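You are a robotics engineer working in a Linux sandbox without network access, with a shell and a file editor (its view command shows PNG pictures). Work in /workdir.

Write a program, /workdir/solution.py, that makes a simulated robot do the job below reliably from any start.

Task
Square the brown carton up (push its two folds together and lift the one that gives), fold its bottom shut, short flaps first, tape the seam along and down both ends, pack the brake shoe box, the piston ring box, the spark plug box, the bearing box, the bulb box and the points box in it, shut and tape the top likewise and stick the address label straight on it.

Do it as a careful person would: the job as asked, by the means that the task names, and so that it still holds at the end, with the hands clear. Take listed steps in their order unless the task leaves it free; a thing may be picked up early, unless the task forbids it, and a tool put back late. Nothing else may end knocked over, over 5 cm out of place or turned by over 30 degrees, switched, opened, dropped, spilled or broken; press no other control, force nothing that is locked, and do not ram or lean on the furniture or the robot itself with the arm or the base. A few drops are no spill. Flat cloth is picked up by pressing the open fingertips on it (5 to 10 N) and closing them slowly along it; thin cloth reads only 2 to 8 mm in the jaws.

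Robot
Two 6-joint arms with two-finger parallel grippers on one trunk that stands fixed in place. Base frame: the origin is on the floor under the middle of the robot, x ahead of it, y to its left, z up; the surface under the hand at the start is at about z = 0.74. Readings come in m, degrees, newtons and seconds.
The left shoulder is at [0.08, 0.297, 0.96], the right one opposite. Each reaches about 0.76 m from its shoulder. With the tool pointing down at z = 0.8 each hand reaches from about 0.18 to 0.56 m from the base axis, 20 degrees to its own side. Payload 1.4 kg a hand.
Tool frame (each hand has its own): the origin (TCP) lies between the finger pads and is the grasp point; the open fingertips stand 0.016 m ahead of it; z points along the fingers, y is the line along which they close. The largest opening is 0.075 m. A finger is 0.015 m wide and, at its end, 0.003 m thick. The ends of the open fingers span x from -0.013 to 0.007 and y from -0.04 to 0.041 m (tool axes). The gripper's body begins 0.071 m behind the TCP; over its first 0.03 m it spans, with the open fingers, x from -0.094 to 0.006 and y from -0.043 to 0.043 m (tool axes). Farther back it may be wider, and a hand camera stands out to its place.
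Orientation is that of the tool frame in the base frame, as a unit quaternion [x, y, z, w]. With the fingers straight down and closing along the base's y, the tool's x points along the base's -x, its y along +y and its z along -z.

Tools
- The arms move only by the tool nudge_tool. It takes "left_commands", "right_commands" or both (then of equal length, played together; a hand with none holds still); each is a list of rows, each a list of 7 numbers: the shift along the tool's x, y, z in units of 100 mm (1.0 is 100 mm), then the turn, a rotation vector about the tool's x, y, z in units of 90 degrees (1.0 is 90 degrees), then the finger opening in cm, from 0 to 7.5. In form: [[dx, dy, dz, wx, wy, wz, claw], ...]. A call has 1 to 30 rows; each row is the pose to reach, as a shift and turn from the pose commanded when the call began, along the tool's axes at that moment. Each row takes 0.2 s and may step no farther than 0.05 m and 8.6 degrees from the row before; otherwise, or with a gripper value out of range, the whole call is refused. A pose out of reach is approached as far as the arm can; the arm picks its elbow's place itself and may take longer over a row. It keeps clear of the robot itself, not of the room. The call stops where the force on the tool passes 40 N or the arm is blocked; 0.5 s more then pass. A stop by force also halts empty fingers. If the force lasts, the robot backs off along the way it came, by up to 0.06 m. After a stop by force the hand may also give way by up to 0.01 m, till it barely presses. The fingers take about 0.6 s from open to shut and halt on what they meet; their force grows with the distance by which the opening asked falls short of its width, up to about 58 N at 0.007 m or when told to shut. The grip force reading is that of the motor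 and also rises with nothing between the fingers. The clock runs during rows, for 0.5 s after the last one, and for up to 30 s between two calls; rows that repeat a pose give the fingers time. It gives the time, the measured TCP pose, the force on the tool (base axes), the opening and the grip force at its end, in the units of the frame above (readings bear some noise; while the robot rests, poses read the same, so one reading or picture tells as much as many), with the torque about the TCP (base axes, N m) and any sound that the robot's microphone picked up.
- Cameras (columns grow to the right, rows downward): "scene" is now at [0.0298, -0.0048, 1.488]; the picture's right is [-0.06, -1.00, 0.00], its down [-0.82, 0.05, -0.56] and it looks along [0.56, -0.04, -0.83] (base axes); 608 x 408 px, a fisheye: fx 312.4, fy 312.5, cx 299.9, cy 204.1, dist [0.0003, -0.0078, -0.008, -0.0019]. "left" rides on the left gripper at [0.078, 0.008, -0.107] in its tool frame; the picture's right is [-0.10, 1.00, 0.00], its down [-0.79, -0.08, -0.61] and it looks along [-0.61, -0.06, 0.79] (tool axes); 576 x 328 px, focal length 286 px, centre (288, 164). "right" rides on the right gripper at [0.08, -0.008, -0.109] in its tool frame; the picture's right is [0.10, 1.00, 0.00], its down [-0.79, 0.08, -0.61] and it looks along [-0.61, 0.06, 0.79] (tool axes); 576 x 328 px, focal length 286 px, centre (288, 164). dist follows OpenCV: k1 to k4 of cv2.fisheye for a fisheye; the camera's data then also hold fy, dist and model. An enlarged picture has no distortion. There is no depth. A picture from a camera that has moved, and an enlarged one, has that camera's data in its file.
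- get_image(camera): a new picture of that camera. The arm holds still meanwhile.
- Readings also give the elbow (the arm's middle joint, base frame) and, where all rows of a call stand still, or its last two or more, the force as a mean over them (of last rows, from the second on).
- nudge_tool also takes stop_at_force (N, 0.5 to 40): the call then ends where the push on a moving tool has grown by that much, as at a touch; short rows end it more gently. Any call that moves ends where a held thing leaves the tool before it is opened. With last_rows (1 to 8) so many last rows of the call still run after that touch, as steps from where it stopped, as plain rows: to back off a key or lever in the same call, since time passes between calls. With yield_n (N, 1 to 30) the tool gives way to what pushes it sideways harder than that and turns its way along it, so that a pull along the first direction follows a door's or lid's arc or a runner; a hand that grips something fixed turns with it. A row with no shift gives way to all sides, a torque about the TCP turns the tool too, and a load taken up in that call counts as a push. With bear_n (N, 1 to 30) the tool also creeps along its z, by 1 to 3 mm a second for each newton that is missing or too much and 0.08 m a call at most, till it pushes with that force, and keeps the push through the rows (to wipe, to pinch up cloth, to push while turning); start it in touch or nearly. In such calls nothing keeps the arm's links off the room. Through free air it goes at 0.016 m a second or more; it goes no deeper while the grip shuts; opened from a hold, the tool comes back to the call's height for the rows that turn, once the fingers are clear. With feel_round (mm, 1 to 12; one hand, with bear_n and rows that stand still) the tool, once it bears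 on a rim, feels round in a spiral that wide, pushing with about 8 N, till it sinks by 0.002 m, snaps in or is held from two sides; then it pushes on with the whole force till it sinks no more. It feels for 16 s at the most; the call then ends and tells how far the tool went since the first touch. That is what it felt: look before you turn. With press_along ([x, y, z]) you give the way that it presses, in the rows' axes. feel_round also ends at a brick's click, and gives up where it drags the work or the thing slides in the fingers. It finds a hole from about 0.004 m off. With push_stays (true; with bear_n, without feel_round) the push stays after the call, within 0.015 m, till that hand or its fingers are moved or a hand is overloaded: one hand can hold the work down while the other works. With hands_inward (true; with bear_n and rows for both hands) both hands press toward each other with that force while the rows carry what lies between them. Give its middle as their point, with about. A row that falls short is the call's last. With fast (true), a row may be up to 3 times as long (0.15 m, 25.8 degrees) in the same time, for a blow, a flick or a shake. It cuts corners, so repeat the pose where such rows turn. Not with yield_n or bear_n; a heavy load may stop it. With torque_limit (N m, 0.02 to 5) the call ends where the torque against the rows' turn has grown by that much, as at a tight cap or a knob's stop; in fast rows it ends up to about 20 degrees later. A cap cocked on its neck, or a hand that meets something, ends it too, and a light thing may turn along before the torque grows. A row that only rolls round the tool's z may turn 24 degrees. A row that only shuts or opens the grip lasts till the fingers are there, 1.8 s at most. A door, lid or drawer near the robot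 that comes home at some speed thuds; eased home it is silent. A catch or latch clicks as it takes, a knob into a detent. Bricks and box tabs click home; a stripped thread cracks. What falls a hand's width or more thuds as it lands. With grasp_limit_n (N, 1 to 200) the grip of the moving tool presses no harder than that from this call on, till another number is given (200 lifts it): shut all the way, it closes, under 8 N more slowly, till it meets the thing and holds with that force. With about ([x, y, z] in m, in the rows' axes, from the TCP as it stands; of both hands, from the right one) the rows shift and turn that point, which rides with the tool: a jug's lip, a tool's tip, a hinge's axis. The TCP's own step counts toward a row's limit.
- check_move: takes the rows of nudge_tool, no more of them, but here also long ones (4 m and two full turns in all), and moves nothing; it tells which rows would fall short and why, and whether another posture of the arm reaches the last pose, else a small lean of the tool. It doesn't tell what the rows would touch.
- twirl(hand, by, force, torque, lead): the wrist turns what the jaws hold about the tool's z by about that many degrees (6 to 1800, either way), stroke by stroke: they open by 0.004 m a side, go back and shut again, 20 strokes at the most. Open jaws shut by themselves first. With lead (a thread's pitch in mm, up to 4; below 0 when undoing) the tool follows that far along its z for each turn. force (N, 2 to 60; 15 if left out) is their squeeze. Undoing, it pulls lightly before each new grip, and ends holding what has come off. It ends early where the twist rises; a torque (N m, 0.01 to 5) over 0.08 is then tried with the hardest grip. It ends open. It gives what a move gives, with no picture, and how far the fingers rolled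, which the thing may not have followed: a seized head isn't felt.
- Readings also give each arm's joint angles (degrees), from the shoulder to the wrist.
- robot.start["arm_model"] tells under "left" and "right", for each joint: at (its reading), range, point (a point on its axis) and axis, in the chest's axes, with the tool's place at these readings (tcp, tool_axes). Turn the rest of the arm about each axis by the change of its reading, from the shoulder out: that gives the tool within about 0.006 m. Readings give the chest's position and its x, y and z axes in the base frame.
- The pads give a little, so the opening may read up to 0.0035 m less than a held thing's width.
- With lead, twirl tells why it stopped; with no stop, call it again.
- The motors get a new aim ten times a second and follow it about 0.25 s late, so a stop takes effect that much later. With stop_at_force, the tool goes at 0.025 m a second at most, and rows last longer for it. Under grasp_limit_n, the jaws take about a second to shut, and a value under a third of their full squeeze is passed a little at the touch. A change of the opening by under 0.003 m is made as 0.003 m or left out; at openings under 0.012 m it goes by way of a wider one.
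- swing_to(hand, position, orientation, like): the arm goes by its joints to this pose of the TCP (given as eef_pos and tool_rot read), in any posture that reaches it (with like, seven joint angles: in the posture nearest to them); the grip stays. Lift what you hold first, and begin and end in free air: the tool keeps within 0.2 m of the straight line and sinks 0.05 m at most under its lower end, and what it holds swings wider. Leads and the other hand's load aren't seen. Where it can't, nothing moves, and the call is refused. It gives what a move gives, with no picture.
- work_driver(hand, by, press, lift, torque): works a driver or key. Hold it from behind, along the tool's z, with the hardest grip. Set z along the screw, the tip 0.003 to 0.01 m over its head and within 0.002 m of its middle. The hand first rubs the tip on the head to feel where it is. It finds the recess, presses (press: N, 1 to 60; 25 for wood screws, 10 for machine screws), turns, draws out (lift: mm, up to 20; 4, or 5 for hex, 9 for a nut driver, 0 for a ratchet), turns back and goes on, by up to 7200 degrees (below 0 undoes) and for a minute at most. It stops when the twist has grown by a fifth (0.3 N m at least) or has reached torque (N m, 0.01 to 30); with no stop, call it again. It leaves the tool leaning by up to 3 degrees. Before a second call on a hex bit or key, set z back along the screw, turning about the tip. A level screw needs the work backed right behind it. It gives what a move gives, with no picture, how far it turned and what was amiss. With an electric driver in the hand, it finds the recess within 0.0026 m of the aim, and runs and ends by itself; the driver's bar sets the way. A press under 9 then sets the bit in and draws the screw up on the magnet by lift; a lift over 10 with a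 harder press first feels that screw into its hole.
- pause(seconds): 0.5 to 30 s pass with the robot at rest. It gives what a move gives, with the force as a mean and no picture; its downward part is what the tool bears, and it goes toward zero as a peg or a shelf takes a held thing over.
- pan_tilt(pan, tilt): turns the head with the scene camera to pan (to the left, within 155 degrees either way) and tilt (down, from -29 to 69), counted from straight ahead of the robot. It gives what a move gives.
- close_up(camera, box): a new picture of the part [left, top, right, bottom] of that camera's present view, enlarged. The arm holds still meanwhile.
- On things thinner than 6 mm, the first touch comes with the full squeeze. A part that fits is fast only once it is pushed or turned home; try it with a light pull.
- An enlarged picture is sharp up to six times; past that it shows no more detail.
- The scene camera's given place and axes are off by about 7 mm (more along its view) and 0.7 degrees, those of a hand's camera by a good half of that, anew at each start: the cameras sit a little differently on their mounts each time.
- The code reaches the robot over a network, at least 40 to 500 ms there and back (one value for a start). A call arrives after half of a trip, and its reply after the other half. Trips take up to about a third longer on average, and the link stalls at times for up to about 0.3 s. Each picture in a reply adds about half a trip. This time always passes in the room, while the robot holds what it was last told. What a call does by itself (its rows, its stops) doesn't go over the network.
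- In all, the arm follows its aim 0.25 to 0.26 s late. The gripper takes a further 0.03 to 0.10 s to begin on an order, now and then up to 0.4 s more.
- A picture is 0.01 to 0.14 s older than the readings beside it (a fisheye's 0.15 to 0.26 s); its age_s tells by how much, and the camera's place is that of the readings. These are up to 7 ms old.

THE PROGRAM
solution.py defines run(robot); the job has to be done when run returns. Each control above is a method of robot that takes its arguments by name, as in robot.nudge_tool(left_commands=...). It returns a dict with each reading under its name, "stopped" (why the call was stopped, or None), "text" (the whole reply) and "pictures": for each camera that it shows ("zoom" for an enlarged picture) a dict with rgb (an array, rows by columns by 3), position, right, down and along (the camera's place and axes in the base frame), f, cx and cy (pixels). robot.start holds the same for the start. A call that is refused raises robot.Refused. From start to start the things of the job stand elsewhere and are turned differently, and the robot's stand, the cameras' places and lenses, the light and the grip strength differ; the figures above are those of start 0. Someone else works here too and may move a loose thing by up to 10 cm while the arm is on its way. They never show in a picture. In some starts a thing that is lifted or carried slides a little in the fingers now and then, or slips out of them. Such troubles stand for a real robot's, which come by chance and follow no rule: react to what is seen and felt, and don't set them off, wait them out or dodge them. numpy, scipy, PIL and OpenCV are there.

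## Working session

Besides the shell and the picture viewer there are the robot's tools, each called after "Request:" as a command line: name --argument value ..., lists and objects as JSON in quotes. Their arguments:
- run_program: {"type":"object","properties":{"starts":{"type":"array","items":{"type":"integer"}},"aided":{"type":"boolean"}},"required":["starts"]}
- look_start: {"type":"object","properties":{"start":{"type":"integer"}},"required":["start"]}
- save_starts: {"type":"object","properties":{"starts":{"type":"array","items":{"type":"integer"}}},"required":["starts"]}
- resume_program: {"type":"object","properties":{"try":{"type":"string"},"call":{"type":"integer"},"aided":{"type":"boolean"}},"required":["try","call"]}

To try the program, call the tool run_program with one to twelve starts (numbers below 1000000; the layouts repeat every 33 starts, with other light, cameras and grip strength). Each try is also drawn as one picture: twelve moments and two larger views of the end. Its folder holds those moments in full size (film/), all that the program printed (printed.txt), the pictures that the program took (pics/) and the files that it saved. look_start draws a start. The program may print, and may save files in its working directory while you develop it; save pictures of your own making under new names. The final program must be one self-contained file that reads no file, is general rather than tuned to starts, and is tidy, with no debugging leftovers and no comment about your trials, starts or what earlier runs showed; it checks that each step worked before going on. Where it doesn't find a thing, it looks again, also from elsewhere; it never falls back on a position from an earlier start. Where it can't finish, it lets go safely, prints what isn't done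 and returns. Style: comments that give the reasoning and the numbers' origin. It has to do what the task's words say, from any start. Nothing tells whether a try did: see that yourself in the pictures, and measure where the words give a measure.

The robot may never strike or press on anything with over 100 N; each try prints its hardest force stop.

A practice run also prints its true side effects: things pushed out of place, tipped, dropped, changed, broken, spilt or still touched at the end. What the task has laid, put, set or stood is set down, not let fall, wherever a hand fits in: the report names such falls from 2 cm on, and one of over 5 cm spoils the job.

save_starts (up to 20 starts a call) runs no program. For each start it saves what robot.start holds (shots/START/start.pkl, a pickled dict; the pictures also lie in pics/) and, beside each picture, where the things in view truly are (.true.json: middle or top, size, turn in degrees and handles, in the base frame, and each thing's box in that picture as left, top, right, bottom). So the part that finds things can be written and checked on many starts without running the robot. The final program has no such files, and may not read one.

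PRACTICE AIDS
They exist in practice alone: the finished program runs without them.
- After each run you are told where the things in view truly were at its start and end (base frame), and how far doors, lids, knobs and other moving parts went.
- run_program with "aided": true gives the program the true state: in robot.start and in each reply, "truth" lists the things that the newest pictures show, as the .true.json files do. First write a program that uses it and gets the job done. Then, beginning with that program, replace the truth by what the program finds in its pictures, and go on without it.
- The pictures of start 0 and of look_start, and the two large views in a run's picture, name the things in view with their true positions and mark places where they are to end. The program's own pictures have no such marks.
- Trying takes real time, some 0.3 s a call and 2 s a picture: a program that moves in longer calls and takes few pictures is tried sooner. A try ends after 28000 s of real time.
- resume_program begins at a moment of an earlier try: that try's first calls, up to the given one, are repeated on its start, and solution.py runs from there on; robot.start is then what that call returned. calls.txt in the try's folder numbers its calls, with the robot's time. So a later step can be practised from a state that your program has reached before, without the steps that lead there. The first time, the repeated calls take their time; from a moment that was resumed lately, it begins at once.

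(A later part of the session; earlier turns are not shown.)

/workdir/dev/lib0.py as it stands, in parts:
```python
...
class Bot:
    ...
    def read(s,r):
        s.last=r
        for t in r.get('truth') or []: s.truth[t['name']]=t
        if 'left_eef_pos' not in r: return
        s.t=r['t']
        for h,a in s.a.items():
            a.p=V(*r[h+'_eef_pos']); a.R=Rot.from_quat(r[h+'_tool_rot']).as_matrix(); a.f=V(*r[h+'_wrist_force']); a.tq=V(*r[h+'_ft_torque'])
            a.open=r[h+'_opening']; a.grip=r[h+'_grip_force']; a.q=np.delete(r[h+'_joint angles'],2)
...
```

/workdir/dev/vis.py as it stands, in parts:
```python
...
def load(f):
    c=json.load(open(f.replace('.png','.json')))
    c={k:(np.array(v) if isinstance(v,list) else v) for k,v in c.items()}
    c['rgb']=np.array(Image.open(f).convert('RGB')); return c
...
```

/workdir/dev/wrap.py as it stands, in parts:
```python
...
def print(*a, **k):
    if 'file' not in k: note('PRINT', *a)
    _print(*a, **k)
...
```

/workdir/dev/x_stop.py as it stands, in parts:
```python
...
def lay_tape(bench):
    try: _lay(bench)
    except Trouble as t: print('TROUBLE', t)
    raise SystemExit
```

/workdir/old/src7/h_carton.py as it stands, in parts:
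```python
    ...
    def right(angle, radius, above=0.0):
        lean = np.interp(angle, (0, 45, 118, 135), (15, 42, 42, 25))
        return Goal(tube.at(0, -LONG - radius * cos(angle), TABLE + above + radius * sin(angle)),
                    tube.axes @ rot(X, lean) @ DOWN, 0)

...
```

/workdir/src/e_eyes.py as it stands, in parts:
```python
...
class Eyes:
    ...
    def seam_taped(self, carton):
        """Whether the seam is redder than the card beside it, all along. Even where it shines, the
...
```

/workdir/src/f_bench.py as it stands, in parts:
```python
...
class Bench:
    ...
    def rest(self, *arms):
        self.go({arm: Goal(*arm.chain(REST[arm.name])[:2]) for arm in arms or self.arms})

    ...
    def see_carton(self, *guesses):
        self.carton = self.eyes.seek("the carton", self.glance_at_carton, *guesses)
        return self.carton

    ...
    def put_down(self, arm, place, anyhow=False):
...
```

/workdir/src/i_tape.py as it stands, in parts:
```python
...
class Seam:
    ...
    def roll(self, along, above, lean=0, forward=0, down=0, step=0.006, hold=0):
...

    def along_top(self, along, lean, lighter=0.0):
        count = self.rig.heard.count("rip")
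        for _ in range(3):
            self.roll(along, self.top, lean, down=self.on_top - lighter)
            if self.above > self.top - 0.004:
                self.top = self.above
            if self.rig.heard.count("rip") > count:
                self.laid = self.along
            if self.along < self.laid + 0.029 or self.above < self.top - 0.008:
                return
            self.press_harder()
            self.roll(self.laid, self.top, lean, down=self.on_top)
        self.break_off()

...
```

Request:
run_program --starts '[212,227]' --aided true

```text
start 212: the program ran to its end; ended at 856 s after 503 calls; force stops 0; side effects: pk carton back bottom is still touched; pk gun is still touched; picture: runs/151_start212/film.png
truly, at the start (base frame, m): brown carton middle [0.383, 0.077, 0.742], turned -77.0 degrees; brake shoe box middle [0.527, 0.4, 0.758], turned 1.0 degrees; brown carton inside top [0.339, 0.067, 0.818], turned -77.0 degrees; piston ring box middle [0.52, 0.306, 0.749], turned 87.0 degrees; spark plug box middle [0.401, 0.445, 0.753], turned -42.0 degrees; bearing box middle [0.609, 0.11, 0.751], turned 81.0 degrees; bulb box middle [0.339, 0.272, 0.759], turned 37.0 degrees; points box middle [0.701, 0.329, 0.752], turned -59.0 degrees; address label middle [0.456, -0.399, 0.815], turned -85.0 degrees; brown carton back bottom flap middle [0.33, -0.089, 0.751], turned to 0.0 degrees (shut 90.0, open 0.0); brown carton front bottom flap middle [0.296, 0.057, 0.742], turned to 0.0 degrees (shut 90.0, open 0.0); brown carton left bottom flap middle [0.292, 0.092, 0.748], turned to 0.0 degrees (shut 90.0, open 0.0); brown carton back wall middle [0.416, -0.069, 0.751], turned to 178.0 degrees (shut 90.0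, open 0.0); brown carton left wall middle [0.375, 0.111, 0.748], turned to 2.0 degrees (shut 90.0, open 0.0); brown carton back top flap middle [0.503, -0.049, 0.751], turned to 0.0 degrees (shut 90.0, open 0.0); brown carton left top flap middle [0.458, 0.13, 0.748], turned to 0.0 degrees (shut 90.0, open 0.0)
truly, at the end (base frame, m): brown carton middle [0.401, -0.037, 0.866], turned -28.0 degrees; brake shoe box middle [0.559, 0.484, 0.758], turned 15.0 degrees; piston ring box middle [0.392, 0.51, 0.749], turned -60.0 degrees; spark plug box middle [0.422, 0.453, 0.753], turned 29.0 degrees; bearing box middle [0.47, 0.561, 0.751], turned 120.0 degrees; bulb box middle [0.32, 0.41, 0.759], turned 15.0 degrees; points box middle [0.701, 0.329, 0.752], turned -59.0 degrees; address label middle [0.456, -0.399, 0.815], turned -85.0 degrees; brown carton back bottom flap middle [0.461, 0.062, 0.917], turned to 90.3 degrees (shut 90.0, open 0.0); brown carton left bottom flap middle [0.374, 0.063, 0.911], turned to 92.9 degrees (shut 90.0, open 0.0); red tape gun middle [0.293, 0.082, 1.146], turned -29.0 degrees; brown carton back wall middle [0.479, 0.096, 0.866], turned to 92.6 degrees (shut 90.0, open 0.0); brown carton front bottom flap middle [0.419, -0.003, 0.917], turned to 90.3 degrees (shut 90.0, open 0.0); brown carton left wall middle [0.342, 0.083, 0.866], turned to 87.4 degrees (shut 90.0, open 0.0); brown carton right bottom flap middle [0.506, -0.004, 0.912], turned to 91.8 degrees (shut 90.0, open 0.0); brown carton back top flap middle [0.479, 0.094, 0.778], turned to 2.2 degrees (shut 90.0, open 0.0)
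truly, parts that move: brown carton back bottom flap turns from 90 (shut) to 0 (open) degrees: 0 at the start, -1.6 to 90.4 on the way, 90.3 at the end; brown carton front bottom flap turns from 90 (shut) to 0 (open) degrees: 0 at the start, -0.5 to 90.4 on the way, 90.3 at the end; brown carton left bottom flap turns from 90 (shut) to 0 (open) degrees: 0 at the start, 0 to 156.1 on the way, 92.9 at the end; brown carton back wall turns from 90 (shut) to 0 (open) degrees: 178 at the start, 45 to 178 on the way, 92.6 at the end; brown carton left wall turns from 90 (shut) to 0 (open) degrees: 2 at the start, 2 to 135 on the way, 87.4 at the end; brown carton back top flap turns from 90 (shut) to 0 (open) degrees: 0 at the start, 0 to 3.7 on the way, 2.2 at the end; brown carton left top flap turns from 90 (shut) to 0 (open) degrees: 0 at the start, 0 to 0 on the way, 0 at the end; brown carton front top flap turns from 90 (shut) to 0 (open) degrees: 0 at the start, -1.5 to 0.2 on the way, -1.2 at the end
TROUBLE the tape has not been laid in one piece
calls 503 t 855.7 real 824

start 227: the program ran to its end; ended at 730 s after 518 calls; force stops 0; side effects: pk carton back bottom is still touched; pk gun is still touched; picture: runs/151_start227/film.png
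truly, at the start (base frame, m): brown carton middle [0.407, -0.025, 0.742], turned -91.0 degrees; brake shoe box middle [0.46, 0.313, 0.758], turned -173.0 degrees; brown carton inside top [0.362, -0.025, 0.818], turned -91.0 degrees; piston ring box middle [0.302, 0.195, 0.749], turned 46.0 degrees; spark plug box middle [0.564, 0.112, 0.753], turned 167.0 degrees; bearing box middle [0.406, 0.21, 0.751], turned -102.0 degrees; bulb box middle [0.275, 0.331, 0.759], turned 54.0 degrees; points box middle [0.611, 0.214, 0.752], turned -56.0 degrees; address label middle [0.604, -0.497, 0.815], turned -74.0 degrees; brown carton back bottom flap middle [0.317, -0.174, 0.751], turned to 0.0 degrees (shut 90.0, open 0.0); brown carton front bottom flap middle [0.318, -0.024, 0.742], turned to 0.0 degrees (shut 90.0, open 0.0); brown carton left bottom flap middle [0.322, 0.011, 0.748], turned to 0.0 degrees (shut 90.0, open 0.0); brown carton back wall middle [0.406, -0.175, 0.751], turned to 178.0 degrees (shut 90.0, open 0.0); brown carton left wall middle [0.407, 0.01, 0.748], turned to 2.0 degrees (shut 90.0, open 0.0); brown carton back top flap middle [0.494, -0.176, 0.751], turned to 0.0 degrees (shut 90.0, open 0.0); brown carton front top flap middle [0.496, -0.026, 0.742], turned to 0.0 degrees (shut 90.0, open 0.0)
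truly, at the end (base frame, m): brown carton middle [0.452, -0.043, 0.866], turned -14.0 degrees; brake shoe box middle [0.346, 0.461, 0.758], turned -151.0 degrees; piston ring box middle [0.423, 0.39, 0.749], turned -75.0 degrees; spark plug box middle [0.464, 0.32, 0.753], turned -169.0 degrees; bearing box middle [0.494, 0.412, 0.751], turned -166.0 degrees; bulb box middle [0.275, 0.331, 0.759], turned 54.0 degrees; points box middle [0.363, 0.289, 0.752], turned -3.0 degrees; address label middle [0.604, -0.497, 0.815], turned -74.0 degrees; brown carton back bottom flap middle [0.485, 0.068, 0.917], turned to 90.4 degrees (shut 90.0, open 0.0); brown carton left bottom flap middle [0.401, 0.047, 0.912], turned to 91.3 degrees (shut 90.0, open 0.0); red tape gun middle [0.226, 0.114, 1.179], turned -36.0 degrees; brown carton back wall middle [0.494, 0.105, 0.866], turned to 92.4 degrees (shut 90.0, open 0.0); brown carton front bottom flap middle [0.461, -0.006, 0.917], turned to 90.3 degrees (shut 90.0, open 0.0); brown carton left wall middle [0.365, 0.058, 0.866], turned to 87.6 degrees (shut 90.0, open 0.0); brown carton right bottom flap middle [0.545, 0.015, 0.912], turned to 92.3 degrees (shut 90.0, open 0.0); brown carton back top flap middle [0.495, 0.106, 0.778], turned to -0.8 degrees (shut 90.0, open 0.0)
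truly, parts that move: brown carton back bottom flap turns from 90 (shut) to 0 (open) degrees: 0 at the start, -0.8 to 90.4 on the way, 90.4 at the end; brown carton front bottom flap turns from 90 (shut) to 0 (open) degrees: 0 at the start, -0.6 to 90.4 on the way, 90.3 at the end; brown carton left bottom flap turns from 90 (shut) to 0 (open) degrees: 0 at the start, 0 to 154.4 on the way, 91.3 at the end; brown carton back wall turns from 90 (shut) to 0 (open) degrees: 178 at the start, 45 to 178 on the way, 92.4 at the end; brown carton left wall turns from 90 (shut) to 0 (open) degrees: 2 at the start, 2 to 135 on the way, 87.6 at the end; brown carton back top flap turns from 90 (shut) to 0 (open) degrees: 0 at the start, -0.8 to 2.9 on the way, -0.8 at the end; brown carton front top flap turns from 90 (shut) to 0 (open) degrees: 0 at the start, -1.4 to 0.9 on the way, -1.4 at the end; brown carton left top flap turns from 90 (shut) to 0 (open) degrees: 0 at the start, 0 to 0 on the way, -0 at the end
TROUBLE the tape has not been laid in one piece
calls 518 t 730.0 real 800
```

```bash
cd /workdir; cp dev/final_150.py solution.py; for d in runs/151_*; do echo $d; sed -n '/> lay_tape/,$p' $d/log.txt | grep -v TRUE | sed -e 's/T\[.* f \[/f [/' -e 's/| T\[.*//' -e 's/ le=.*//' -e 's/ ri=.*//' | tr -s ' ' | cut -c1-130; done
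```

```text
runs/151_start212
386 720.4 > lay_tape
387 720.4 carton Carton [ 0.435 0.027 61.25 -3.562 78.75 90. 60. 90. ] T[0.435 0.029 0.866] y61 t90 bbf=52 fbf=52 lbf=93 rbf=92 rw
390 730.5 held gun True [-2. 25. -0.] [-3. 23. 4.] 1 0
392 735.1 carton Carton [ 0.436 0.027 61.5 -3. 81.25 90. 60. 90. ] T[0.435 0.029 0.866] y61 t90 bbf=52 fbf=52 lbf=93 rbf=92 rw=87
393 737.5 l [0.38 0.056 0.972] e[-2 1 2] r0 o74.8 
394 737.5 ROLLER -154,36/1 m0 f [1.1, 0.6, 1.8]
395 740.5 l [0.376 0.06 0.922] e[-6 4 2] r2 F10 o74.1 
396 740.5 ROLLER -155,36/1 m1 f [-1.6, 2.1, 12.7]
397 743.1 l [0.373 0.056 0.92 ] e[-9 0 0] r2 F14 o35.8 
398 743.1 ROLLER -155,36/1 m-0 f [-2.1, 0.8, 16.6]
399 745.6 r [ 0.563 -0.043 0.88 ] e[-9 5 -7] r2 o21.7 
400 745.6 ROLLER -167,-41/2 m-0 f [6.8, 2.2, -1.3]
401 750.1 r [ 0.523 -0.026 0.885] e[-19 6 -4] r4 F2 o21.7 
402 750.1 ROLLER -128,-37/0 m-0 f [4.7, -0.4, -3.2]
403 753.6 r [ 0.524 -0.022 0.889] e[-2 1 0] r2 F2 o21.7 
404 753.6 ROLLER -128,-32/3 m-0 f [6.0, 0.7, -3.1]
405 755.2 r [ 0.523 -0.022 0.893] e[-1 0 -6] r2 F2 o21.7 
406 755.2 ROLLER -127,-28/3 m-0 f [1.9, -0.5, -6.3]
407 756.6 r [ 0.523 -0.023 0.902] e[ 0 -1 -1] r2 F2 o21.7 
408 756.6 ROLLER -127,-19/3 m-0 f [-1.5, -1.6, -8.1]
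409 758.0 r [ 0.523 -0.022 0.908] e[ 0 -1 1] r2 F2 o21.7 
410 758.0 ROLLER -128,-13/3 m-0 f [-0.5, -2.9, -6.7]
411 759.4 r [ 0.524 -0.021 0.913] e[0 1 2] r1 F2 o21.7 
412 759.4 ROLLER -128,-8/3 m-0 f [-2.6, -2.2, -7.5]
413 760.9 r [ 0.524 -0.022 0.916] e[0 0 1] r1 F2 o21.7 
414 760.9 ROLLER -128,-5/3 m-0 f [0.1, -1.9, -7.0]
415 762.3 r [ 0.523 -0.022 0.919] e[0 0 0] r1 F2 o21.7 
416 762.3 ROLLER -127,-2/3 m-0 f [0.4, -1.7, -7.0]
417 763.7 r [ 0.52 -0.019 0.926] e[-3 3 3] r2 F2 o21.7 
418 763.7 ROLLER -122,6/2 m-0 f [1.7, -1.0, -5.5]
419 765.3 r [ 0.53 -0.021 0.937] e[-2 6 11] r1 o21.7 
420 765.3 ROLLER -128,18/4 m-0 f [-8.9, -2.0, -8.8]
421 767.7 r [ 0.529 -0.023 0.885] e[-1 3 7] r1 o21.7 
422 767.7 ROLLER -130,-35/3 m-0 f [2.3, 0.2, -1.7]
423 769.2 r [ 0.528 -0.024 0.88 ] e[-3 2 2] r1 o21.7 
424 769.2 ROLLER -128,-39/3 m-0 f [1.7, 0.7, -2.2]
425 771.7 ! heard: rip
425 771.7 r [ 0.52 -0.021 0.871] e[-4 1 -7] r1 F6 o21.7 
426 771.7 ROLLER -128,-49/4 m-0 f [4.7, -2.2, -3.9]
427 773.3 r [ 0.518 -0.023 0.876] e[-6 -1 -9] r1 F6 o21.7 
428 773.3 ROLLER -127,-44/3 m-0 f [4.0, -3.2, -5.9]
429 774.8 ! heard: rip
429 774.8 r [ 0.518 -0.023 0.889] e[-6 -1 -5] r2 F6 o21.7 
430 774.8 ROLLER -128,-32/3 m-0 f [2.6, -3.5, -6.8]
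431 776.5 ! heard: rip
431 776.5 r [ 0.518 -0.023 0.902] e[-6 -1 2] r2 F6 o21.7 
432 776.5 ROLLER -127,-18/3 m-0 f [-0.2, -4.6, -8.9]
433 778.0 r [ 0.518 -0.022 0.908] e[-5 0 1] r2 F6 o21.7 
434 778.0 ROLLER -127,-12/3 m-0 f [4.0, -3.3, -4.2]
435 780.0 r [ 0.529 -0.02 0.914] e[3 3 6] r1 o21.7 
436 780.0 ROLLER -132,-5/4 m-0 f [-5.6, -3.0, -7.3]
437 782.0 r [ 0.529 -0.019 0.948] e[3 4 6] r1 o21.7 
438 782.0 ROLLER -130,30/5 m-0 f [-2.8, -0.9, -6.2]
439 783.6 r [ 0.53 -0.02 0.948] e[3 3 7] r1 o21.7 
440 783.6 ROLLER -130,30/5 m-0 f [1.6, 0.7, -2.6]
441 785.2 r [ 0.52 -0.023 0.933] e[-6 0 -9] r2 o21.7 
442 785.2 ROLLER -122,12/3 m-0 f [4.1, 1.2, -2.7]
443 786.8 r [ 0.523 -0.023 0.937] e[-3 0 -5] r1 o21.7 
444 786.8 ROLLER -126,17/4 m-0 f [-3.2, -0.3, -6.7]
445 788.8 r [ 0.505 -0.012 0.938] e[ 0 -1 -2] r2 o21.7 
446 788.8 ROLLER -103,18/3 m-0 f [4.2, 1.3, -1.9]
447 790.7 ! heard: rip
447 790.7 r [ 0.507 -0.011 0.93 ] e[ 4 0 -2] r1 F8 o21.7 
448 790.7 ROLLER -106,13/3 m-0 f [3.6, 1.1, 5.0]
449 792.8 r [ 0.505 -0.009 0.928] e[17 -6 -2] r2 F8 o21.7 
450 792.8 ROLLER -107,14/9 m-0 f [3.9, 1.0, 6.4]
451 794.8 ! heard: rip
451 794.8 r [ 0.49 -0.001 0.927] e[15 -6 -1] r3 F8 o21.7 
452 794.8 ROLLER -88,14/10 m-0 f [3.3, 0.1, 6.2]
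453 796.8 ! heard: rip
453 796.8 r [0.47 0.009 0.927] e[ 9 -3 -1] r3 F8 o21.7 
454 796.8 ROLLER -67,14/11 m-0 f [4.4, 1.3, 5.6]
455 798.9 ! heard: rip
455 798.9 r [0.452 0.018 0.926] e[ 4 -2 0] r3 F8 o21.7 
456 798.9 ROLLER -47,14/12 m-0 f [3.6, 0.9, 5.3]
457 800.9 ! heard: rip
457 800.9 r [0.437 0.026 0.926] e[ 2 -1 0] r3 F8 o21.7 
458 800.9 ROLLER -30,13/13 m-0 f [4.2, 0.9, 4.7]
459 803.2 l [0.379 0.053 0.924] e[-3 -3 4] r1 o35.1 
460 803.2 ROLLER -30,13/13 m-0 f [-2.9, 0.7, 2.1]
461 805.6 l [0.343 0.077 0.961] e[ 5 -3 1] r0 o35.1 
462 805.6 ROLLER -30,13/13 m-0 f [1.8, -1.1, 0.8]
463 807.7 l [0.378 0.148 0.96 ] e[ 2 -2 0] r0 o0.0 
464 807.7 ROLLER -30,13/13 m0 f [2.2, -1.4, 0.0]
466 815.2 l [0.437 0.089 0.926] e[3 2 6] r1 o0.0 
467 815.2 ROLLER -30,13/13 m-0 f [-0.3, 1.1, 1.6]
468 817.6 l [0.437 0.09 0.92 ] e[3 3 0] r1 F17 o0.0 
469 817.6 ROLLER -31,13/13 m0 f [1.9, 1.1, 18.4]
470 820.1 ! heard: rip
470 820.1 r [0.414 0.038 0.924] e[-7 4 -2] r2 F8 o21.7 
471 820.1 ROLLER -3,14/16 m0 f [3.5, 1.4, 6.2]
472 823.2 ! heard: rip
472 823.2 r [0.397 0.042 0.92 ] e[-4 -3 -4] r2 F8 o21.7 
473 823.2 ROLLER 13,14/25 m0 f [1.5, 0.6, 4.0]
474 826.1 ! heard: rip, rip
474 826.1 r [0.377 0.055 0.916] e[-4 -2 -4] r2 F8 o21.7 
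475 826.1 ROLLER 37,15/33 m0 f [2.5, 1.4, 5.6]
476 829.2 ! heard: rip
476 829.2 r [0.353 0.062 0.913] e[-8 -5 -7] r2 F8 o21.7 
477 829.2 ROLLER 64,15/41 m0 f [0.6, -0.9, 3.7]
478 832.2 ! heard: rip
478 832.2 r [0.335 0.073 0.911] e[-6 -5 -9] r3 F8 o21.7 
479 832.2 ROLLER 88,16/49 m0 f [0.8, -1.4, 2.9]
480 833.7 r [0.335 0.076 0.911] e[-2 -4 -9] r3 F6 o21.7 
481 833.7 ROLLER 89,16/50 m0 f [0.2, -1.5, 0.6]
482 835.3 ! heard: rip
482 835.3 r [0.332 0.081 0.911] e[ 0 -2 -9] r3 F6 o21.7 
483 835.3 ROLLER 95,16/50 m0 f [1.0, -3.8, -0.7]
484 836.7 r [0.329 0.086 0.911] e[ 0 1 -9] r3 F6 o21.7 
485 836.7 ROLLER 101,16/50 m0 f [0.0, -3.0, -1.2]
486 838.1 r [0.314 0.095 0.904] e[-10 8 -16] r3 F6 o21.7 
487 838.1 ROLLER 125,-6/46 m0 f [-0.2, -0.8, -1.2]
488 840.3 r [0.308 0.114 0.9 ] e[-2 19 6] r1 o21.7 
489 840.3 ROLLER 136,2/50 m0 f [0.8, 0.4, -2.3]
490 842.0 r [0.308 0.105 0.889] e[-2 10 -5] r0 o21.7 
491 842.0 ROLLER 132,-10/51 m0 f [-0.2, 1.6, -3.6]
492 843.6 r [0.308 0.103 0.889] e[-2 7 -5] r0 o21.7 
493 843.6 ROLLER 132,-9/50 m0 f [-0.1, 4.4, -3.8]
494 845.2 r [0.309 0.099 0.893] e[-1 4 -1] r0 o21.7 
495 845.2 ROLLER 130,-5/50 m0 f [0.7, 3.8, -3.4]
496 847.1 ! heard: rip
496 847.1 r [0.332 0.061 0.915] e[ 25 -36 21] r8 F6 o21.7 
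497 847.1 ROLLER 91,22/59 m-1 f [0.0, 0.2, -2.1]
498 850.3 ! heard: snap
498 850.3 r [0.375 0.033 0.909] e[ 33 -45 31] r11 F6 o21.7 
499 850.3 ROLLER 49,16/67 m-1 f [0.0, 1.0, 0.3]
500 852.2 r [0.381 0.059 0.911] e[11 0 22] r3 o21.7 
501 852.2 ROLLER 54,17/62 m-1 f [0.1, 3.9, -1.4]
502 855.7 r [0.364 0.041 1.012] e[ 4 0 -6] r1 o21.7 
503 855.7 ROLLER 58,115/60 m-1 f [-0.2, 0.2, -7.2]
503 855.7 PRINT TROUBLE the tape has not been laid in one piece
503 855.7 END real 824
runs/151_start227
362 600.5 > lay_tape
363 600.5 carton Carton [ 0.434 0.027 60.75 -3.938 52.5 88.75 60. 90. ] T[0.433 0.027 0.866] y60 t90 bbf=52 fbf=51 lbf=91 rbf=92 r
365 606.8 held gun True [12. 26. -0.] [5. 7. 2.] -3 -0
367 610.8 carton Carton [ 0.437 0.027 60.75 -3.938 32.5 88.75 62.5 90. ] T[0.433 0.027 0.866] y60 t90 bbf=52 fbf=51 lbf=91 rbf=92 
368 612.7 l [0.382 0.056 0.975] e[0 0 5] r0 o75.0 
369 612.7 ROLLER -138,38/-4 m0 f [1.9, -0.8, 2.1]
370 615.2 l [0.375 0.061 0.921] e[-7 5 1] r2 F10 o74.6 
371 615.2 ROLLER -138,38/-4 m-0 f [-2.4, 2.3, 12.1]
372 617.4 l [0.371 0.058 0.917] e[-11 2 -3] r3 F14 o34.9 
373 617.4 ROLLER -138,38/-4 m0 f [-2.9, 2.6, 15.1]
374 619.3 r [ 0.565 -0.047 0.889] e[-6 2 2] r1 o21.8 
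375 619.3 ROLLER -155,-28/-2 m0 f [3.7, 0.7, -2.3]
376 623.2 r [ 0.538 -0.035 0.881] e[-4 -1 -8] r2 F2 o21.8 
377 623.2 ROLLER -128,-37/-2 m0 f [6.7, -0.2, -1.5]
378 624.8 r [ 0.538 -0.034 0.881] e[-1 -2 -8] r2 F2 o21.8 
379 624.8 ROLLER -127,-37/-2 m0 f [4.6, -0.6, -4.2]
380 625.9 r [ 0.54 -0.031 0.896] e[ 1 1 -3] r1 F2 o21.8 
381 625.9 ROLLER -128,-22/-2 m0 f [-0.5, -1.4, -7.6]
382 626.8 r [ 0.539 -0.032 0.904] e[0 0 1] r1 F2 o21.8 
383 626.8 ROLLER -127,-14/-2 m0 f [-1.1, -2.1, -7.1]
384 627.8 r [ 0.54 -0.031 0.907] e[0 1 0] r1 F2 o21.8 
385 627.8 ROLLER -127,-11/-2 m0 f [-0.9, -0.7, -6.9]
386 628.7 r [ 0.54 -0.032 0.913] e[0 0 2] r1 F2 o21.8 
387 628.7 ROLLER -128,-5/-1 m0 f [-1.5, -1.7, -6.9]
388 629.6 r [ 0.539 -0.031 0.916] e[0 1 1] r1 F2 o21.8 
389 629.6 ROLLER -127,-1/-1 m0 f [-1.3, -1.2, -6.8]
390 630.5 r [ 0.537 -0.031 0.921] e[-2 1 2] r1 F2 o21.8 
391 630.5 ROLLER -127,3/-1 m0 f [-1.9, -1.4, -6.5]
392 631.5 r [ 0.533 -0.03 0.927] e[-6 2 4] r1 F2 o21.8 
393 631.5 ROLLER -122,9/-2 m0 f [2.3, 0.0, -3.7]
394 632.6 r [ 0.546 -0.032 0.934] e[-2 5 7] r0 o21.8 
395 632.6 ROLLER -129,17/-1 m0 f [-4.3, -0.7, -6.6]
396 634.5 r [ 0.544 -0.036 0.869] e[-2 0 -8] r2 o21.8 
397 634.5 ROLLER -130,-49/-2 m0 f [5.6, 2.5, -2.2]
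398 635.6 r [ 0.544 -0.036 0.869] e[-3 0 -8] r2 o21.8 
399 635.6 ROLLER -130,-49/-2 m0 f [1.0, 0.9, -4.7]
400 636.8 r [ 0.548 -0.035 0.876] e[ 1 1 -2] r1 o21.8 
401 636.8 ROLLER -133,-43/-2 m0 f [-1.6, 0.7, -6.5]
402 638.7 ! heard: rip
402 638.7 r [ 0.535 -0.03 0.882] e[-4 2 5] r2 F6 o21.8 
403 638.7 ROLLER -127,-35/-2 m0 f [8.7, -2.6, -3.2]
404 639.9 r [ 0.535 -0.03 0.883] e[-4 2 -3] r2 F6 o21.8 
405 639.9 ROLLER -127,-35/-2 m0 f [3.4, -3.6, -6.2]
406 641.0 r [ 0.534 -0.032 0.89 ] e[-5 0 -4] r2 F6 o21.8 
407 641.0 ROLLER -127,-29/-2 m0 f [4.4, -3.6, -6.9]
408 642.1 ! heard: rip
408 642.1 r [ 0.534 -0.031 0.902] e[-5 2 1] r2 F6 o21.8 
409 642.1 ROLLER -129,-17/-1 m0 f [2.5, -4.3, -7.7]
410 643.0 r [ 0.534 -0.03 0.909] e[-5 2 3] r1 F6 o21.8 
411 643.0 ROLLER -129,-9/-1 m0 f [2.6, -3.9, -7.3]
412 644.5 r [ 0.544 -0.033 0.919] e[ 2 1 10] r1 o21.8 
413 644.5 ROLLER -131,3/-0 m0 f [-7.1, -1.7, -8.2]
414 646.1 r [ 0.542 -0.034 0.948] e[0 0 6] r1 o21.8 
415 646.1 ROLLER -129,31/-0 m0 f [-9.0, -3.4, -10.1]
416 647.2 r [ 0.542 -0.033 0.948] e[0 1 7] r1 o21.8 
417 647.2 ROLLER -128,32/-1 m0 f [-1.5, -1.1, -3.3]
418 648.3 r [ 0.54 -0.034 0.944] e[-2 0 3] r0 o21.8 
419 648.3 ROLLER -127,27/-1 m0 f [2.4, 0.9, -1.2]
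420 649.9 ! heard: rip
420 649.9 r [ 0.523 -0.022 0.932] e[ 3 0 -7] r0 o21.8 
421 649.9 ROLLER -109,14/-0 m0 f [5.2, 1.6, -0.7]
422 651.0 r [ 0.523 -0.022 0.932] e[ 3 0 -7] r0 o21.8 
423 651.0 ROLLER -109,14/-0 m0 f [3.0, 1.4, -2.3]
424 652.1 r [ 0.522 -0.021 0.932] e[ 2 0 -7] r1 o21.8 
425 652.1 ROLLER -107,13/-0 m0 f [1.2, -0.8, -5.2]
426 653.2 r [ 0.518 -0.022 0.933] e[-2 0 -6] r1 o21.8 
427 653.2 ROLLER -102,16/-1 m0 f [-2.9, -1.0, -8.4]
428 654.8 r [ 0.519 -0.022 0.928] e[ 0 -2 -3] r1 F8 o21.8 
429 654.8 ROLLER -102,14/-1 m-0 f [4.2, 0.4, 6.7]
430 656.3 r [ 0.513 -0.015 0.928] e[ 9 -3 -1] r1 F8 o21.8 
431 656.3 ROLLER -95,14/1 m-0 f [3.4, -0.2, 5.9]
432 657.8 ! heard: rip
432 657.8 r [ 0.493 -0.004 0.927] e[ 7 -1 0] r2 F8 o21.8 
433 657.8 ROLLER -74,13/3 m-0 f [3.7, 0.5, 6.1]
434 659.3 ! heard: rip
434 659.3 r [0.473 0.006 0.927] e[ 3 -1 0] r2 F8 o21.8 
435 659.3 ROLLER -50,14/4 m-0 f [3.5, -0.4, 6.3]
436 660.9 ! heard: rip
436 660.9 r [0.454 0.017 0.927] e[2 0 0] r2 F8 o21.8 
437 660.9 ROLLER -28,14/5 m-0 f [4.0, 0.3, 4.9]
438 662.4 ! heard: rip
438 662.4 r [0.435 0.026 0.926] e[1 0 0] r2 F8 o21.8 
439 662.4 ROLLER -9,14/7 m-0 f [0.5, -1.8, 4.4]
440 664.1 l [0.379 0.056 0.924] e[-3 0 4] r1 o34.6 
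441 664.1 ROLLER -9,14/7 m-0 f [-1.1, 1.4, 0.0]
442 666.1 l [0.341 0.077 0.963] e[ 3 -3 3] r1 o34.6 
443 666.1 ROLLER -7,14/6 m-0 f [2.1, -0.3, 0.4]
444 667.6 l [0.376 0.149 0.962] e[-1 -1 2] r0 o0.0 
445 667.6 ROLLER -7,14/6 m-0 f [-0.8, -1.3, 1.1]
447 674.4 l [0.436 0.089 0.925] e[2 3 5] r1 o0.0 
448 674.4 ROLLER -7,14/6 m-0 f [2.1, 0.6, 1.3]
449 676.4 l [0.435 0.092 0.916] e[ 1 5 -4] r2 F17 o0.0 
450 676.4 ROLLER -10,14/7 m-0 f [0.8, 0.6, 15.9]
451 678.5 ! heard: rip
451 678.5 r [0.419 0.035 0.926] e[-2 1 -1] r1 F8 o21.8 
452 678.5 ROLLER 10,14/13 m-0 f [1.8, 0.2, 4.1]
453 680.8 ! heard: rip
453 680.8 r [0.399 0.048 0.924] e[-6 5 -1] r1 F8 o21.8 
454 680.8 ROLLER 33,14/20 m-0 f [2.4, 3.0, 4.2]
455 683.2 r [0.386 0.051 0.923] e[-4 -1 -1] r1 F8 o21.8 
456 683.2 ROLLER 45,14/29 m-0 f [1.8, 1.8, 5.0]
457 685.5 r [0.366 0.056 0.921] e[-7 -4 -2] r1 F8 o21.8 
458 685.5 ROLLER 66,15/36 m-0 f [1.5, -0.3, 4.5]
459 687.2 r [0.386 0.055 0.92 ] e[-13 8 -1] r1 F10 o21.8 
460 687.2 ROLLER 51,15/35 m-0 f [-1.6, -0.7, 4.9]
461 688.9 r [0.376 0.057 0.92 ] e[ 3 -4 -1] r1 F10 o21.8 
462 688.9 ROLLER 57,15/36 m-0 f [1.3, -0.8, 4.9]
463 691.3 r [0.36 0.063 0.919] e[ 2 -7 -1] r1 F10 o21.8 
464 691.3 ROLLER 76,15/45 m-0 f [0.3, -1.0, 5.9]
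465 693.6 ! heard: rip
465 693.6 r [0.39 0.06 0.918] e[-8 14 -1] r1 F12 o21.8 
466 693.6 ROLLER 50,15/43 m-0 f [-1.1, 2.4, 8.6]
467 696.0 r [0.365 0.062 0.917] e[ 7 -8 -2] r1 F12 o21.8 
468 696.0 ROLLER 69,15/45 m-0 f [1.1, -2.7, 5.1]
469 696.9 r [0.358 0.066 0.918] e[ 5 -6 1] r2 F10 o21.8 
470 696.9 ROLLER 78,16/46 m-0 f [-0.1, -3.4, 4.4]
471 697.8 r [0.354 0.069 0.918] e[ 5 -6 0] r2 F10 o21.8 
472 697.8 ROLLER 83,15/47 m-0 f [1.2, -3.5, 2.6]
473 698.7 r [0.346 0.073 0.918] e[ 1 -3 0] r2 F10 o21.8 
474 698.7 ROLLER 90,16/47 m-0 f [1.2, 0.4, 5.2]
475 699.6 r [0.342 0.077 0.918] e[ 1 -2 0] r2 F10 o21.8 
476 699.6 ROLLER 97,16/47 m-0 f [0.9, -3.3, 2.8]
477 700.6 r [0.337 0.081 0.918] e[ 1 -1 0] r2 F10 o21.8 
478 700.6 ROLLER 103,15/47 m-0 f [1.1, -3.8, 3.3]
479 702.6 ! heard: rip
479 702.6 r [0.354 0.079 0.916] e[-12 15 -2] r1 F14 o21.8 
480 702.6 ROLLER 89,15/45 m-0 f [-1.4, 2.8, 10.2]
481 704.5 ! heard: rip
481 704.5 r [0.338 0.081 0.917] e[ 2 -1 -1] r1 F12 o21.8 
482 704.5 ROLLER 102,16/46 m-0 f [0.8, -2.1, 4.7]
483 705.4 r [0.335 0.082 0.917] e[ 3 -2 0] r2 F12 o21.8 
484 705.4 ROLLER 105,15/46 m-0 f [1.3, 0.2, 5.3]
485 706.4 r [0.301 0.082 0.874] e[-26 -5 -44] r6 F12 o21.8 
486 706.4 ROLLER 136,-51/43 m-0 f [0.5, 0.9, -3.8]
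487 708.1 r [0.299 0.106 0.892] e[-8 8 1] r1 o21.8 
488 708.1 ROLLER 153,-15/47 m-0 f [0.2, -2.3, -4.0]
489 709.2 r [0.301 0.107 0.893] e[-6 8 2] r0 o21.8 
490 709.2 ROLLER 155,-15/46 m-0 f [-0.5, 1.0, -3.0]
491 710.3 r [0.303 0.1 0.888] e[-3 2 -3] r1 o21.8 
492 710.3 ROLLER 150,-21/47 m-0 f [0.0, 2.7, -3.2]
493 711.9 r [0.326 0.064 0.904] e[ 23 -36 13] r7 F8 o21.8 
494 711.9 ROLLER 125,-1/54 m-9 f [-3.2, 2.5, -2.5]
495 714.5 r [0.354 0.053 0.885] e[ 18 -29 10] r7 F8 o21.8 
496 714.5 ROLLER 123,-24/58 m-35 f [-7.3, 1.0, -1.5]
497 715.8 r [0.355 0.056 0.872] e[ 19 -25 5] r7 F8 o21.8 
498 715.8 ROLLER 125,-40/57 m-35 f [-7.4, 3.4, -1.2]
499 717.0 r [0.357 0.059 0.86 ] e[ 21 -23 -1] r7 F8 o21.8 
500 717.0 ROLLER 122,-50/58 m-35 f [-7.5, 0.3, -2.9]
501 718.3 r [0.347 0.094 0.847] e[ 15 10 -12] r1 o21.8 
502 718.3 ROLLER 139,-64/53 m-35 f [0.7, -5.9, -3.8]
503 719.8 ! heard: snap
503 719.8 r [0.323 0.107 0.851] e[ 8 13 -13] r1 o21.8 
504 719.8 ROLLER 166,-61/46 m-35 f [-0.1, 2.7, -6.4]
505 721.1 r [0.303 0.111 0.863] e[ 5 8 -8] r1 o21.8 
506 721.1 ROLLER 189,-50/40 m-35 f [0.4, -0.3, -8.0]
507 722.5 r [0.282 0.117 0.873] e[ 1 4 -3] r1 o21.8 
508 722.5 ROLLER 209,-39/34 m-35 f [-0.8, 0.0, -6.7]
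509 723.8 r [0.263 0.128 0.88 ] e[ 0 6 -2] r1 o21.8 
510 723.8 ROLLER 229,-32/28 m-35 f [-0.7, 0.2, -5.8]
511 725.0 r [0.245 0.135 0.888] e[0 3 0] r0 o21.8 
512 725.0 ROLLER 246,-24/22 m-35 f [-0.1, 3.3, -4.8]
513 726.1 r [0.227 0.144 0.893] e[ 0 2 -1] r1 o21.8 
514 726.1 ROLLER 266,-20/16 m-35 f [-1.2, 0.9, -7.2]
515 727.1 r [0.228 0.145 0.894] e[1 0 0] r0 o21.8 
516 727.1 ROLLER 266,-20/16 m-35 f [0.0, 1.9, -2.9]
517 730.0 r [0.22 0.13 1.026] e[2 2 2] r1 o21.8 
518 730.0 ROLLER 270,113/16 m-35 f [-0.4, -4.6, -9.6]
518 730.0 PRINT TROUBLE the tape has not been laid in one piece
518 730.0 END real 800
```

```bash
cd /workdir/dev; python - <<'E'
import glob
f=[f for f in glob.glob('/workdir/src/*.py') if 'def along_top' in open(f).read()][0]
s=open(f).read()
old='''        count = self.rig.heard.count("rip")
        for _ in range(3):
            self.roll(along, self.top, lean, down=self.on_top - lighter)
            if self.above > self.top - 0.004:
'''
new='''        count = self.rig.heard.count("rip")
        # The long steps also lean the gun, which turns the doubt in the roller's place into height.
        drift = 0.004 if lighter else 0.008
        for _ in range(3):
            self.roll(along, self.top, lean, down=self.on_top - lighter)
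            if self.above > self.top - drift:
'''
assert s.count(old)==1
open(f,'w').write(s.replace(old,new))
E
cat > x_tp.py <<'E'

def tape(bench):
    try:
        lay_tape(bench)
        bench.put_down(bench.right, bench.right.load.source)
        bench.rest()
        print('seam taped', bench.eyes.seam_taped(bench.see_carton(replace(bench.carton, taped=False))))
    except Trouble as t: print('TROUBLE', t)
    raise SystemExit
E
X=x_tp.py python mk.py +1 151_start212:6@387; awk 'length>100' ../src/*.py
```

```text
151_start212 resume at call 387
```

Request:
resume_program --try "151_start212" --call 387 --aided true

```text
start 212: the program ran to its end; ended at 874 s after 85 calls; force stops 0; side effects: none; picture: runs/152_start212/film.png
truly, at the start (base frame, m): brown carton middle [0.383, 0.077, 0.742], turned -77.0 degrees; brake shoe box middle [0.527, 0.4, 0.758], turned 1.0 degrees; brown carton inside top [0.339, 0.067, 0.818], turned -77.0 degrees; piston ring box middle [0.52, 0.306, 0.749], turned 87.0 degrees; spark plug box middle [0.401, 0.445, 0.753], turned -42.0 degrees; bearing box middle [0.609, 0.11, 0.751], turned 81.0 degrees; bulb box middle [0.339, 0.272, 0.759], turned 37.0 degrees; points box middle [0.701, 0.329, 0.752], turned -59.0 degrees; address label middle [0.456, -0.399, 0.815], turned -85.0 degrees; brown carton back bottom flap middle [0.33, -0.089, 0.751], turned to 0.0 degrees (shut 90.0, open 0.0); brown carton front bottom flap middle [0.296, 0.057, 0.742], turned to 0.0 degrees (shut 90.0, open 0.0); brown carton left bottom flap middle [0.292, 0.092, 0.748], turned to 0.0 degrees (shut 90.0, open 0.0); brown carton back wall middle [0.416, -0.069, 0.751], turned to 178.0 degrees (shut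 90.0, open 0.0); brown carton left wall middle [0.375, 0.111, 0.748], turned to 2.0 degrees (shut 90.0, open 0.0); brown carton back top flap middle [0.503, -0.049, 0.751], turned to 0.0 degrees (shut 90.0, open 0.0); brown carton left top flap middle [0.458, 0.13, 0.748], turned to 0.0 degrees (shut 90.0, open 0.0)
truly, at the end (base frame, m): brown carton middle [0.405, -0.038, 0.866], turned -27.0 degrees; brake shoe box middle [0.559, 0.484, 0.758], turned 15.0 degrees; brown carton inside top [0.441, 0.03, 0.911], turned -27.0 degrees; piston ring box middle [0.392, 0.51, 0.749], turned -60.0 degrees; spark plug box middle [0.422, 0.453, 0.753], turned 29.0 degrees; bearing box middle [0.47, 0.561, 0.751], turned 120.0 degrees; bulb box middle [0.32, 0.41, 0.759], turned 15.0 degrees; points box middle [0.701, 0.329, 0.752], turned -59.0 degrees; address label middle [0.456, -0.399, 0.815], turned -85.0 degrees; brown carton right bottom flap middle [0.51, -0.004, 0.912], turned to 91.8 degrees (shut 90.0, open 0.0); brown carton front bottom flap middle [0.423, -0.004, 0.917], turned to 90.3 degrees (shut 90.0, open 0.0); label feeder middle [0.482, -0.397, 0.777], turned -85.0 degrees; brown carton right wall middle [0.543, -0.022, 0.866], turned to 87.5 degrees (shut 90.0, open 0.0); red tape gun middle [0.329, -0.231, 0.769], turned -64.0 degrees; brown carton back bottom flap middle [0.464, 0.062, 0.917], turned to 90.4 degrees (shut 90.0, open 0.0); brown carton back wall middle [0.481, 0.096, 0.866], turned to 92.5 degrees (shut 90.0, open 0.0)
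truly, parts that move: brown carton back bottom flap turns from 90 (shut) to 0 (open) degrees: 0 at the start, -1.6 to 90.4 on the way, 90.4 at the end; brown carton front bottom flap turns from 90 (shut) to 0 (open) degrees: 0 at the start, -0.5 to 90.4 on the way, 90.3 at the end; brown carton left bottom flap turns from 90 (shut) to 0 (open) degrees: 0 at the start, 0 to 156.1 on the way, 92.9 at the end; brown carton back wall turns from 90 (shut) to 0 (open) degrees: 178 at the start, 45 to 178 on the way, 92.5 at the end; brown carton left wall turns from 90 (shut) to 0 (open) degrees: 2 at the start, 2 to 135 on the way, 87.5 at the end; brown carton back top flap turns from 90 (shut) to 0 (open) degrees: 0 at the start, 0 to 4.2 on the way, 1.1 at the end; brown carton left top flap turns from 90 (shut) to 0 (open) degrees: 0 at the start, 0 to 0 on the way, 0 at the end; brown carton front top flap turns from 90 (shut) to 0 (open) degrees: 0 at the start, -3 to 2.1 on the way, 0 at the end
seam taped True
calls 472 t 872.3 real 714
```

```bash
cd /workdir; cp dev/final_150.py solution.py; for d in runs/152*; do echo $d; sed -n '/> lay_tape/,$p' $d/log.txt | grep -v TRUE | sed -e 's/| T\[.*//' | tr -s ' ' | cut -c1-110 | awk 'NR<5 || NR>38'; ls $d/pics | tail -4; done
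```

```text
runs/152_start212
389 722.1 > lay_tape
390 722.1 carton Carton [ 0.435 0.027 61.25 -3.75 76.25 90. 60. 90. ] T[0.435 0.029 0.866] y61 t90 fbf=52 lbf=
392 729.6 held gun True [-2. 25. -0.] [-4. 26. 5.] 1 1
394 735.3 l [0.382 0.056 1.001] e[0 0 1] r1 o74.8 
425 783.1 r [ 0.506 -0.013 0.93 ] e[ 2 -2 -4] r1 F8 o21.7 
426 784.7 r [ 0.503 -0.009 0.928] e[14 -6 -2] r2 F8 o21.7 
427 786.1 ! heard: rip
427 786.1 r [ 0.487 -0. 0.927] e[12 -5 -1] r3 F8 o21.7 
428 787.5 ! heard: rip
428 787.5 r [0.471 0.01 0.927] e[ 9 -2 0] r3 F8 o21.7 
429 789.0 ! heard: rip
429 789.0 r [0.452 0.018 0.926] e[ 4 -1 -1] r3 F8 o21.7 
430 790.5 ! heard: rip
430 790.5 r [0.436 0.027 0.926] e[ 1 0 -1] r3 F8 o21.7 
431 793.5 l [0.34 0.073 0.959] e[ 1 -6 -1] r0 o35.1 
432 795.0 l [0.376 0.145 0.957] e[-1 -5 -3] r0 o0.0 
434 803.4 l [0.435 0.091 0.919] e[ 1 5 -1] r1 F17 o0.0 
435 805.5 ! heard: rip
435 805.5 r [0.415 0.037 0.924] e[-7 3 -2] r2 F8 o21.7 
436 808.1 ! heard: rip
436 808.1 r [0.396 0.043 0.92 ] e[-5 -2 -4] r2 F8 o21.7 
437 810.7 ! heard: rip
437 810.7 r [0.379 0.054 0.916] e[-3 -2 -4] r2 F8 o21.7 
438 813.3 ! heard: rip, rip
438 813.3 r [0.356 0.063 0.913] e[-6 -4 -4] r2 F8 o21.7 
439 815.9 ! heard: rip
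439 815.9 r [0.338 0.075 0.91 ] e[-4 -3 -3] r2 F8 o21.7 
440 817.1 r [0.337 0.078 0.91 ] e[ 0 -2 0] r2 F6 o21.7 
441 818.2 ! heard: rip
441 818.2 r [0.335 0.08 0.91 ] e[ 2 -2 0] r2 F6 o21.7 
442 819.3 r [0.328 0.087 0.91 ] e[0 2 0] r2 F6 o21.7 
443 820.3 r [0.323 0.091 0.91 ] e[0 3 0] r2 F6 o21.7 
444 821.3 r [0.302 0.089 0.887] e[-18 -1 -23] r4 F6 o21.7 
445 823.0 r [0.299 0.113 0.891] e[-5 15 6] r1 o21.7 
446 824.2 r [0.299 0.106 0.881] e[-5 7 -4] r0 o21.7 
447 825.4 r [0.301 0.101 0.878] e[-3 2 -6] r1 o21.7 
448 826.6 r [0.301 0.101 0.882] e[-3 2 -2] r0 o21.7 
449 828.1 ! heard: rip
449 828.1 r [0.312 0.083 0.893] e[ 11 -17 9] r3 F6 o21.7 
450 830.5 ! heard: rip
450 830.5 r [0.325 0.09 0.875] e[ 8 -1 7] r1 F6 o21.7 
451 831.9 r [0.325 0.091 0.863] e[ 8 -1 4] r1 F6 o21.7 
452 833.1 ! heard: rip
452 833.1 r [0.324 0.09 0.856] e[ 7 -1 1] r1 F6 o21.7 
453 834.2 r [0.315 0.098 0.849] e[ 2 5 -2] r1 o21.7 
454 835.8 r [0.297 0.096 0.844] e[ 1 -7 -13] r1 o21.7 
455 837.3 r [0.278 0.112 0.856] e[ 0 -1 -7] r1 o21.7 
456 838.7 r [0.261 0.122 0.864] e[ 0 0 -5] r1 o21.7 
457 840.1 r [0.241 0.134 0.873] e[-2 2 -2] r1 o21.7 
458 841.4 ! heard: snap
458 841.4 r [0.225 0.141 0.88 ] e[-1 0 -2] r1 o21.7 
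459 842.6 r [0.208 0.154 0.888] e[0 3 1] r0 o21.7 
460 846.0 l [0.462 0.138 0.971] e[-1 -1 1] r1 o0.0 
461 848.0 r [0.251 0.131 0.978] e[1 2 1] r0 o21.7 
464 859.4 r [ 0.34 -0.383 0.795] e[-2 3 1] r1 o21.7 
465 860.5 r [ 0.341 -0.385 0.795] e[0 1 1] r1 o21.7 
466 862.5 r [ 0.342 -0.386 0.772] e[0 0 1] r1 o21.7 
467 863.7 r [ 0.342 -0.386 0.766] e[ 1 1 -1] r1 o21.7 
468 865.6 r [ 0.344 -0.385 0.766] e[ 2 1 -1] r1 o50.8 
469 867.2 r [ 0.289 -0.203 0.82 ] e[-1 -2 -7] r1 o50.8 
471 872.3 carton Carton [ 0.441 0.028 62.5 -3.562 90. 90. 90. 90. ] T[0.44 0.03 0.866] y63 t90 bbf=90 fbf=90 l
472 872.3 PRINT seam taped True
472 872.3 END real 714
522_zoom.json
522_zoom.png
523_zoom.json
523_zoom.png
```

```bash
cd /workdir/dev; python mk.py final; cd ..; diff dev/final_150.py solution.py; awk 'length>100' solution.py; grep -nE "open\(|pickle|truth|imwrite|TROUBLE|SystemExit" solution.py; python -c "import solution; print(callable(solution.run))"; tail -14 solution.py; ls runs/152_start212/pics | tail -3
```

```text
2729a2730,2731
>         # The long steps also lean the gun, which turns the doubt in the roller's place into height.
>         drift = 0.004 if lighter else 0.008
2732c2734
<             if self.above > self.top - 0.004:
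---
>             if self.above > self.top - drift:
True
)


def run(robot):
    bench = Bench(robot)
    for number, (_, step) in enumerate(STEPS):
        try:
            bench.attempt(step)
        except Trouble as trouble:
            print(f"Stopped: {trouble}. Not done:", ", ".join(what for what, _ in STEPS[number:]))
            with suppress(Trouble, robot.Refused):
                bench.back_off()
            return
    print("Done.")
522_zoom.png
523_zoom.json
523_zoom.png
```

View /workdir/runs/152_start212/pics/523_zoom.png

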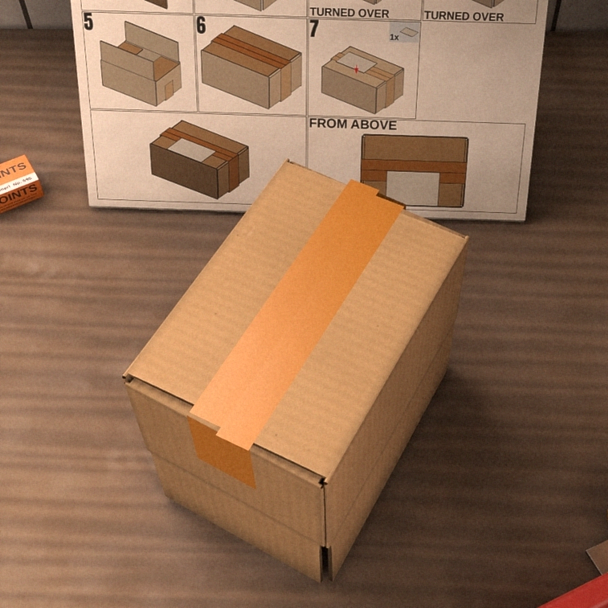

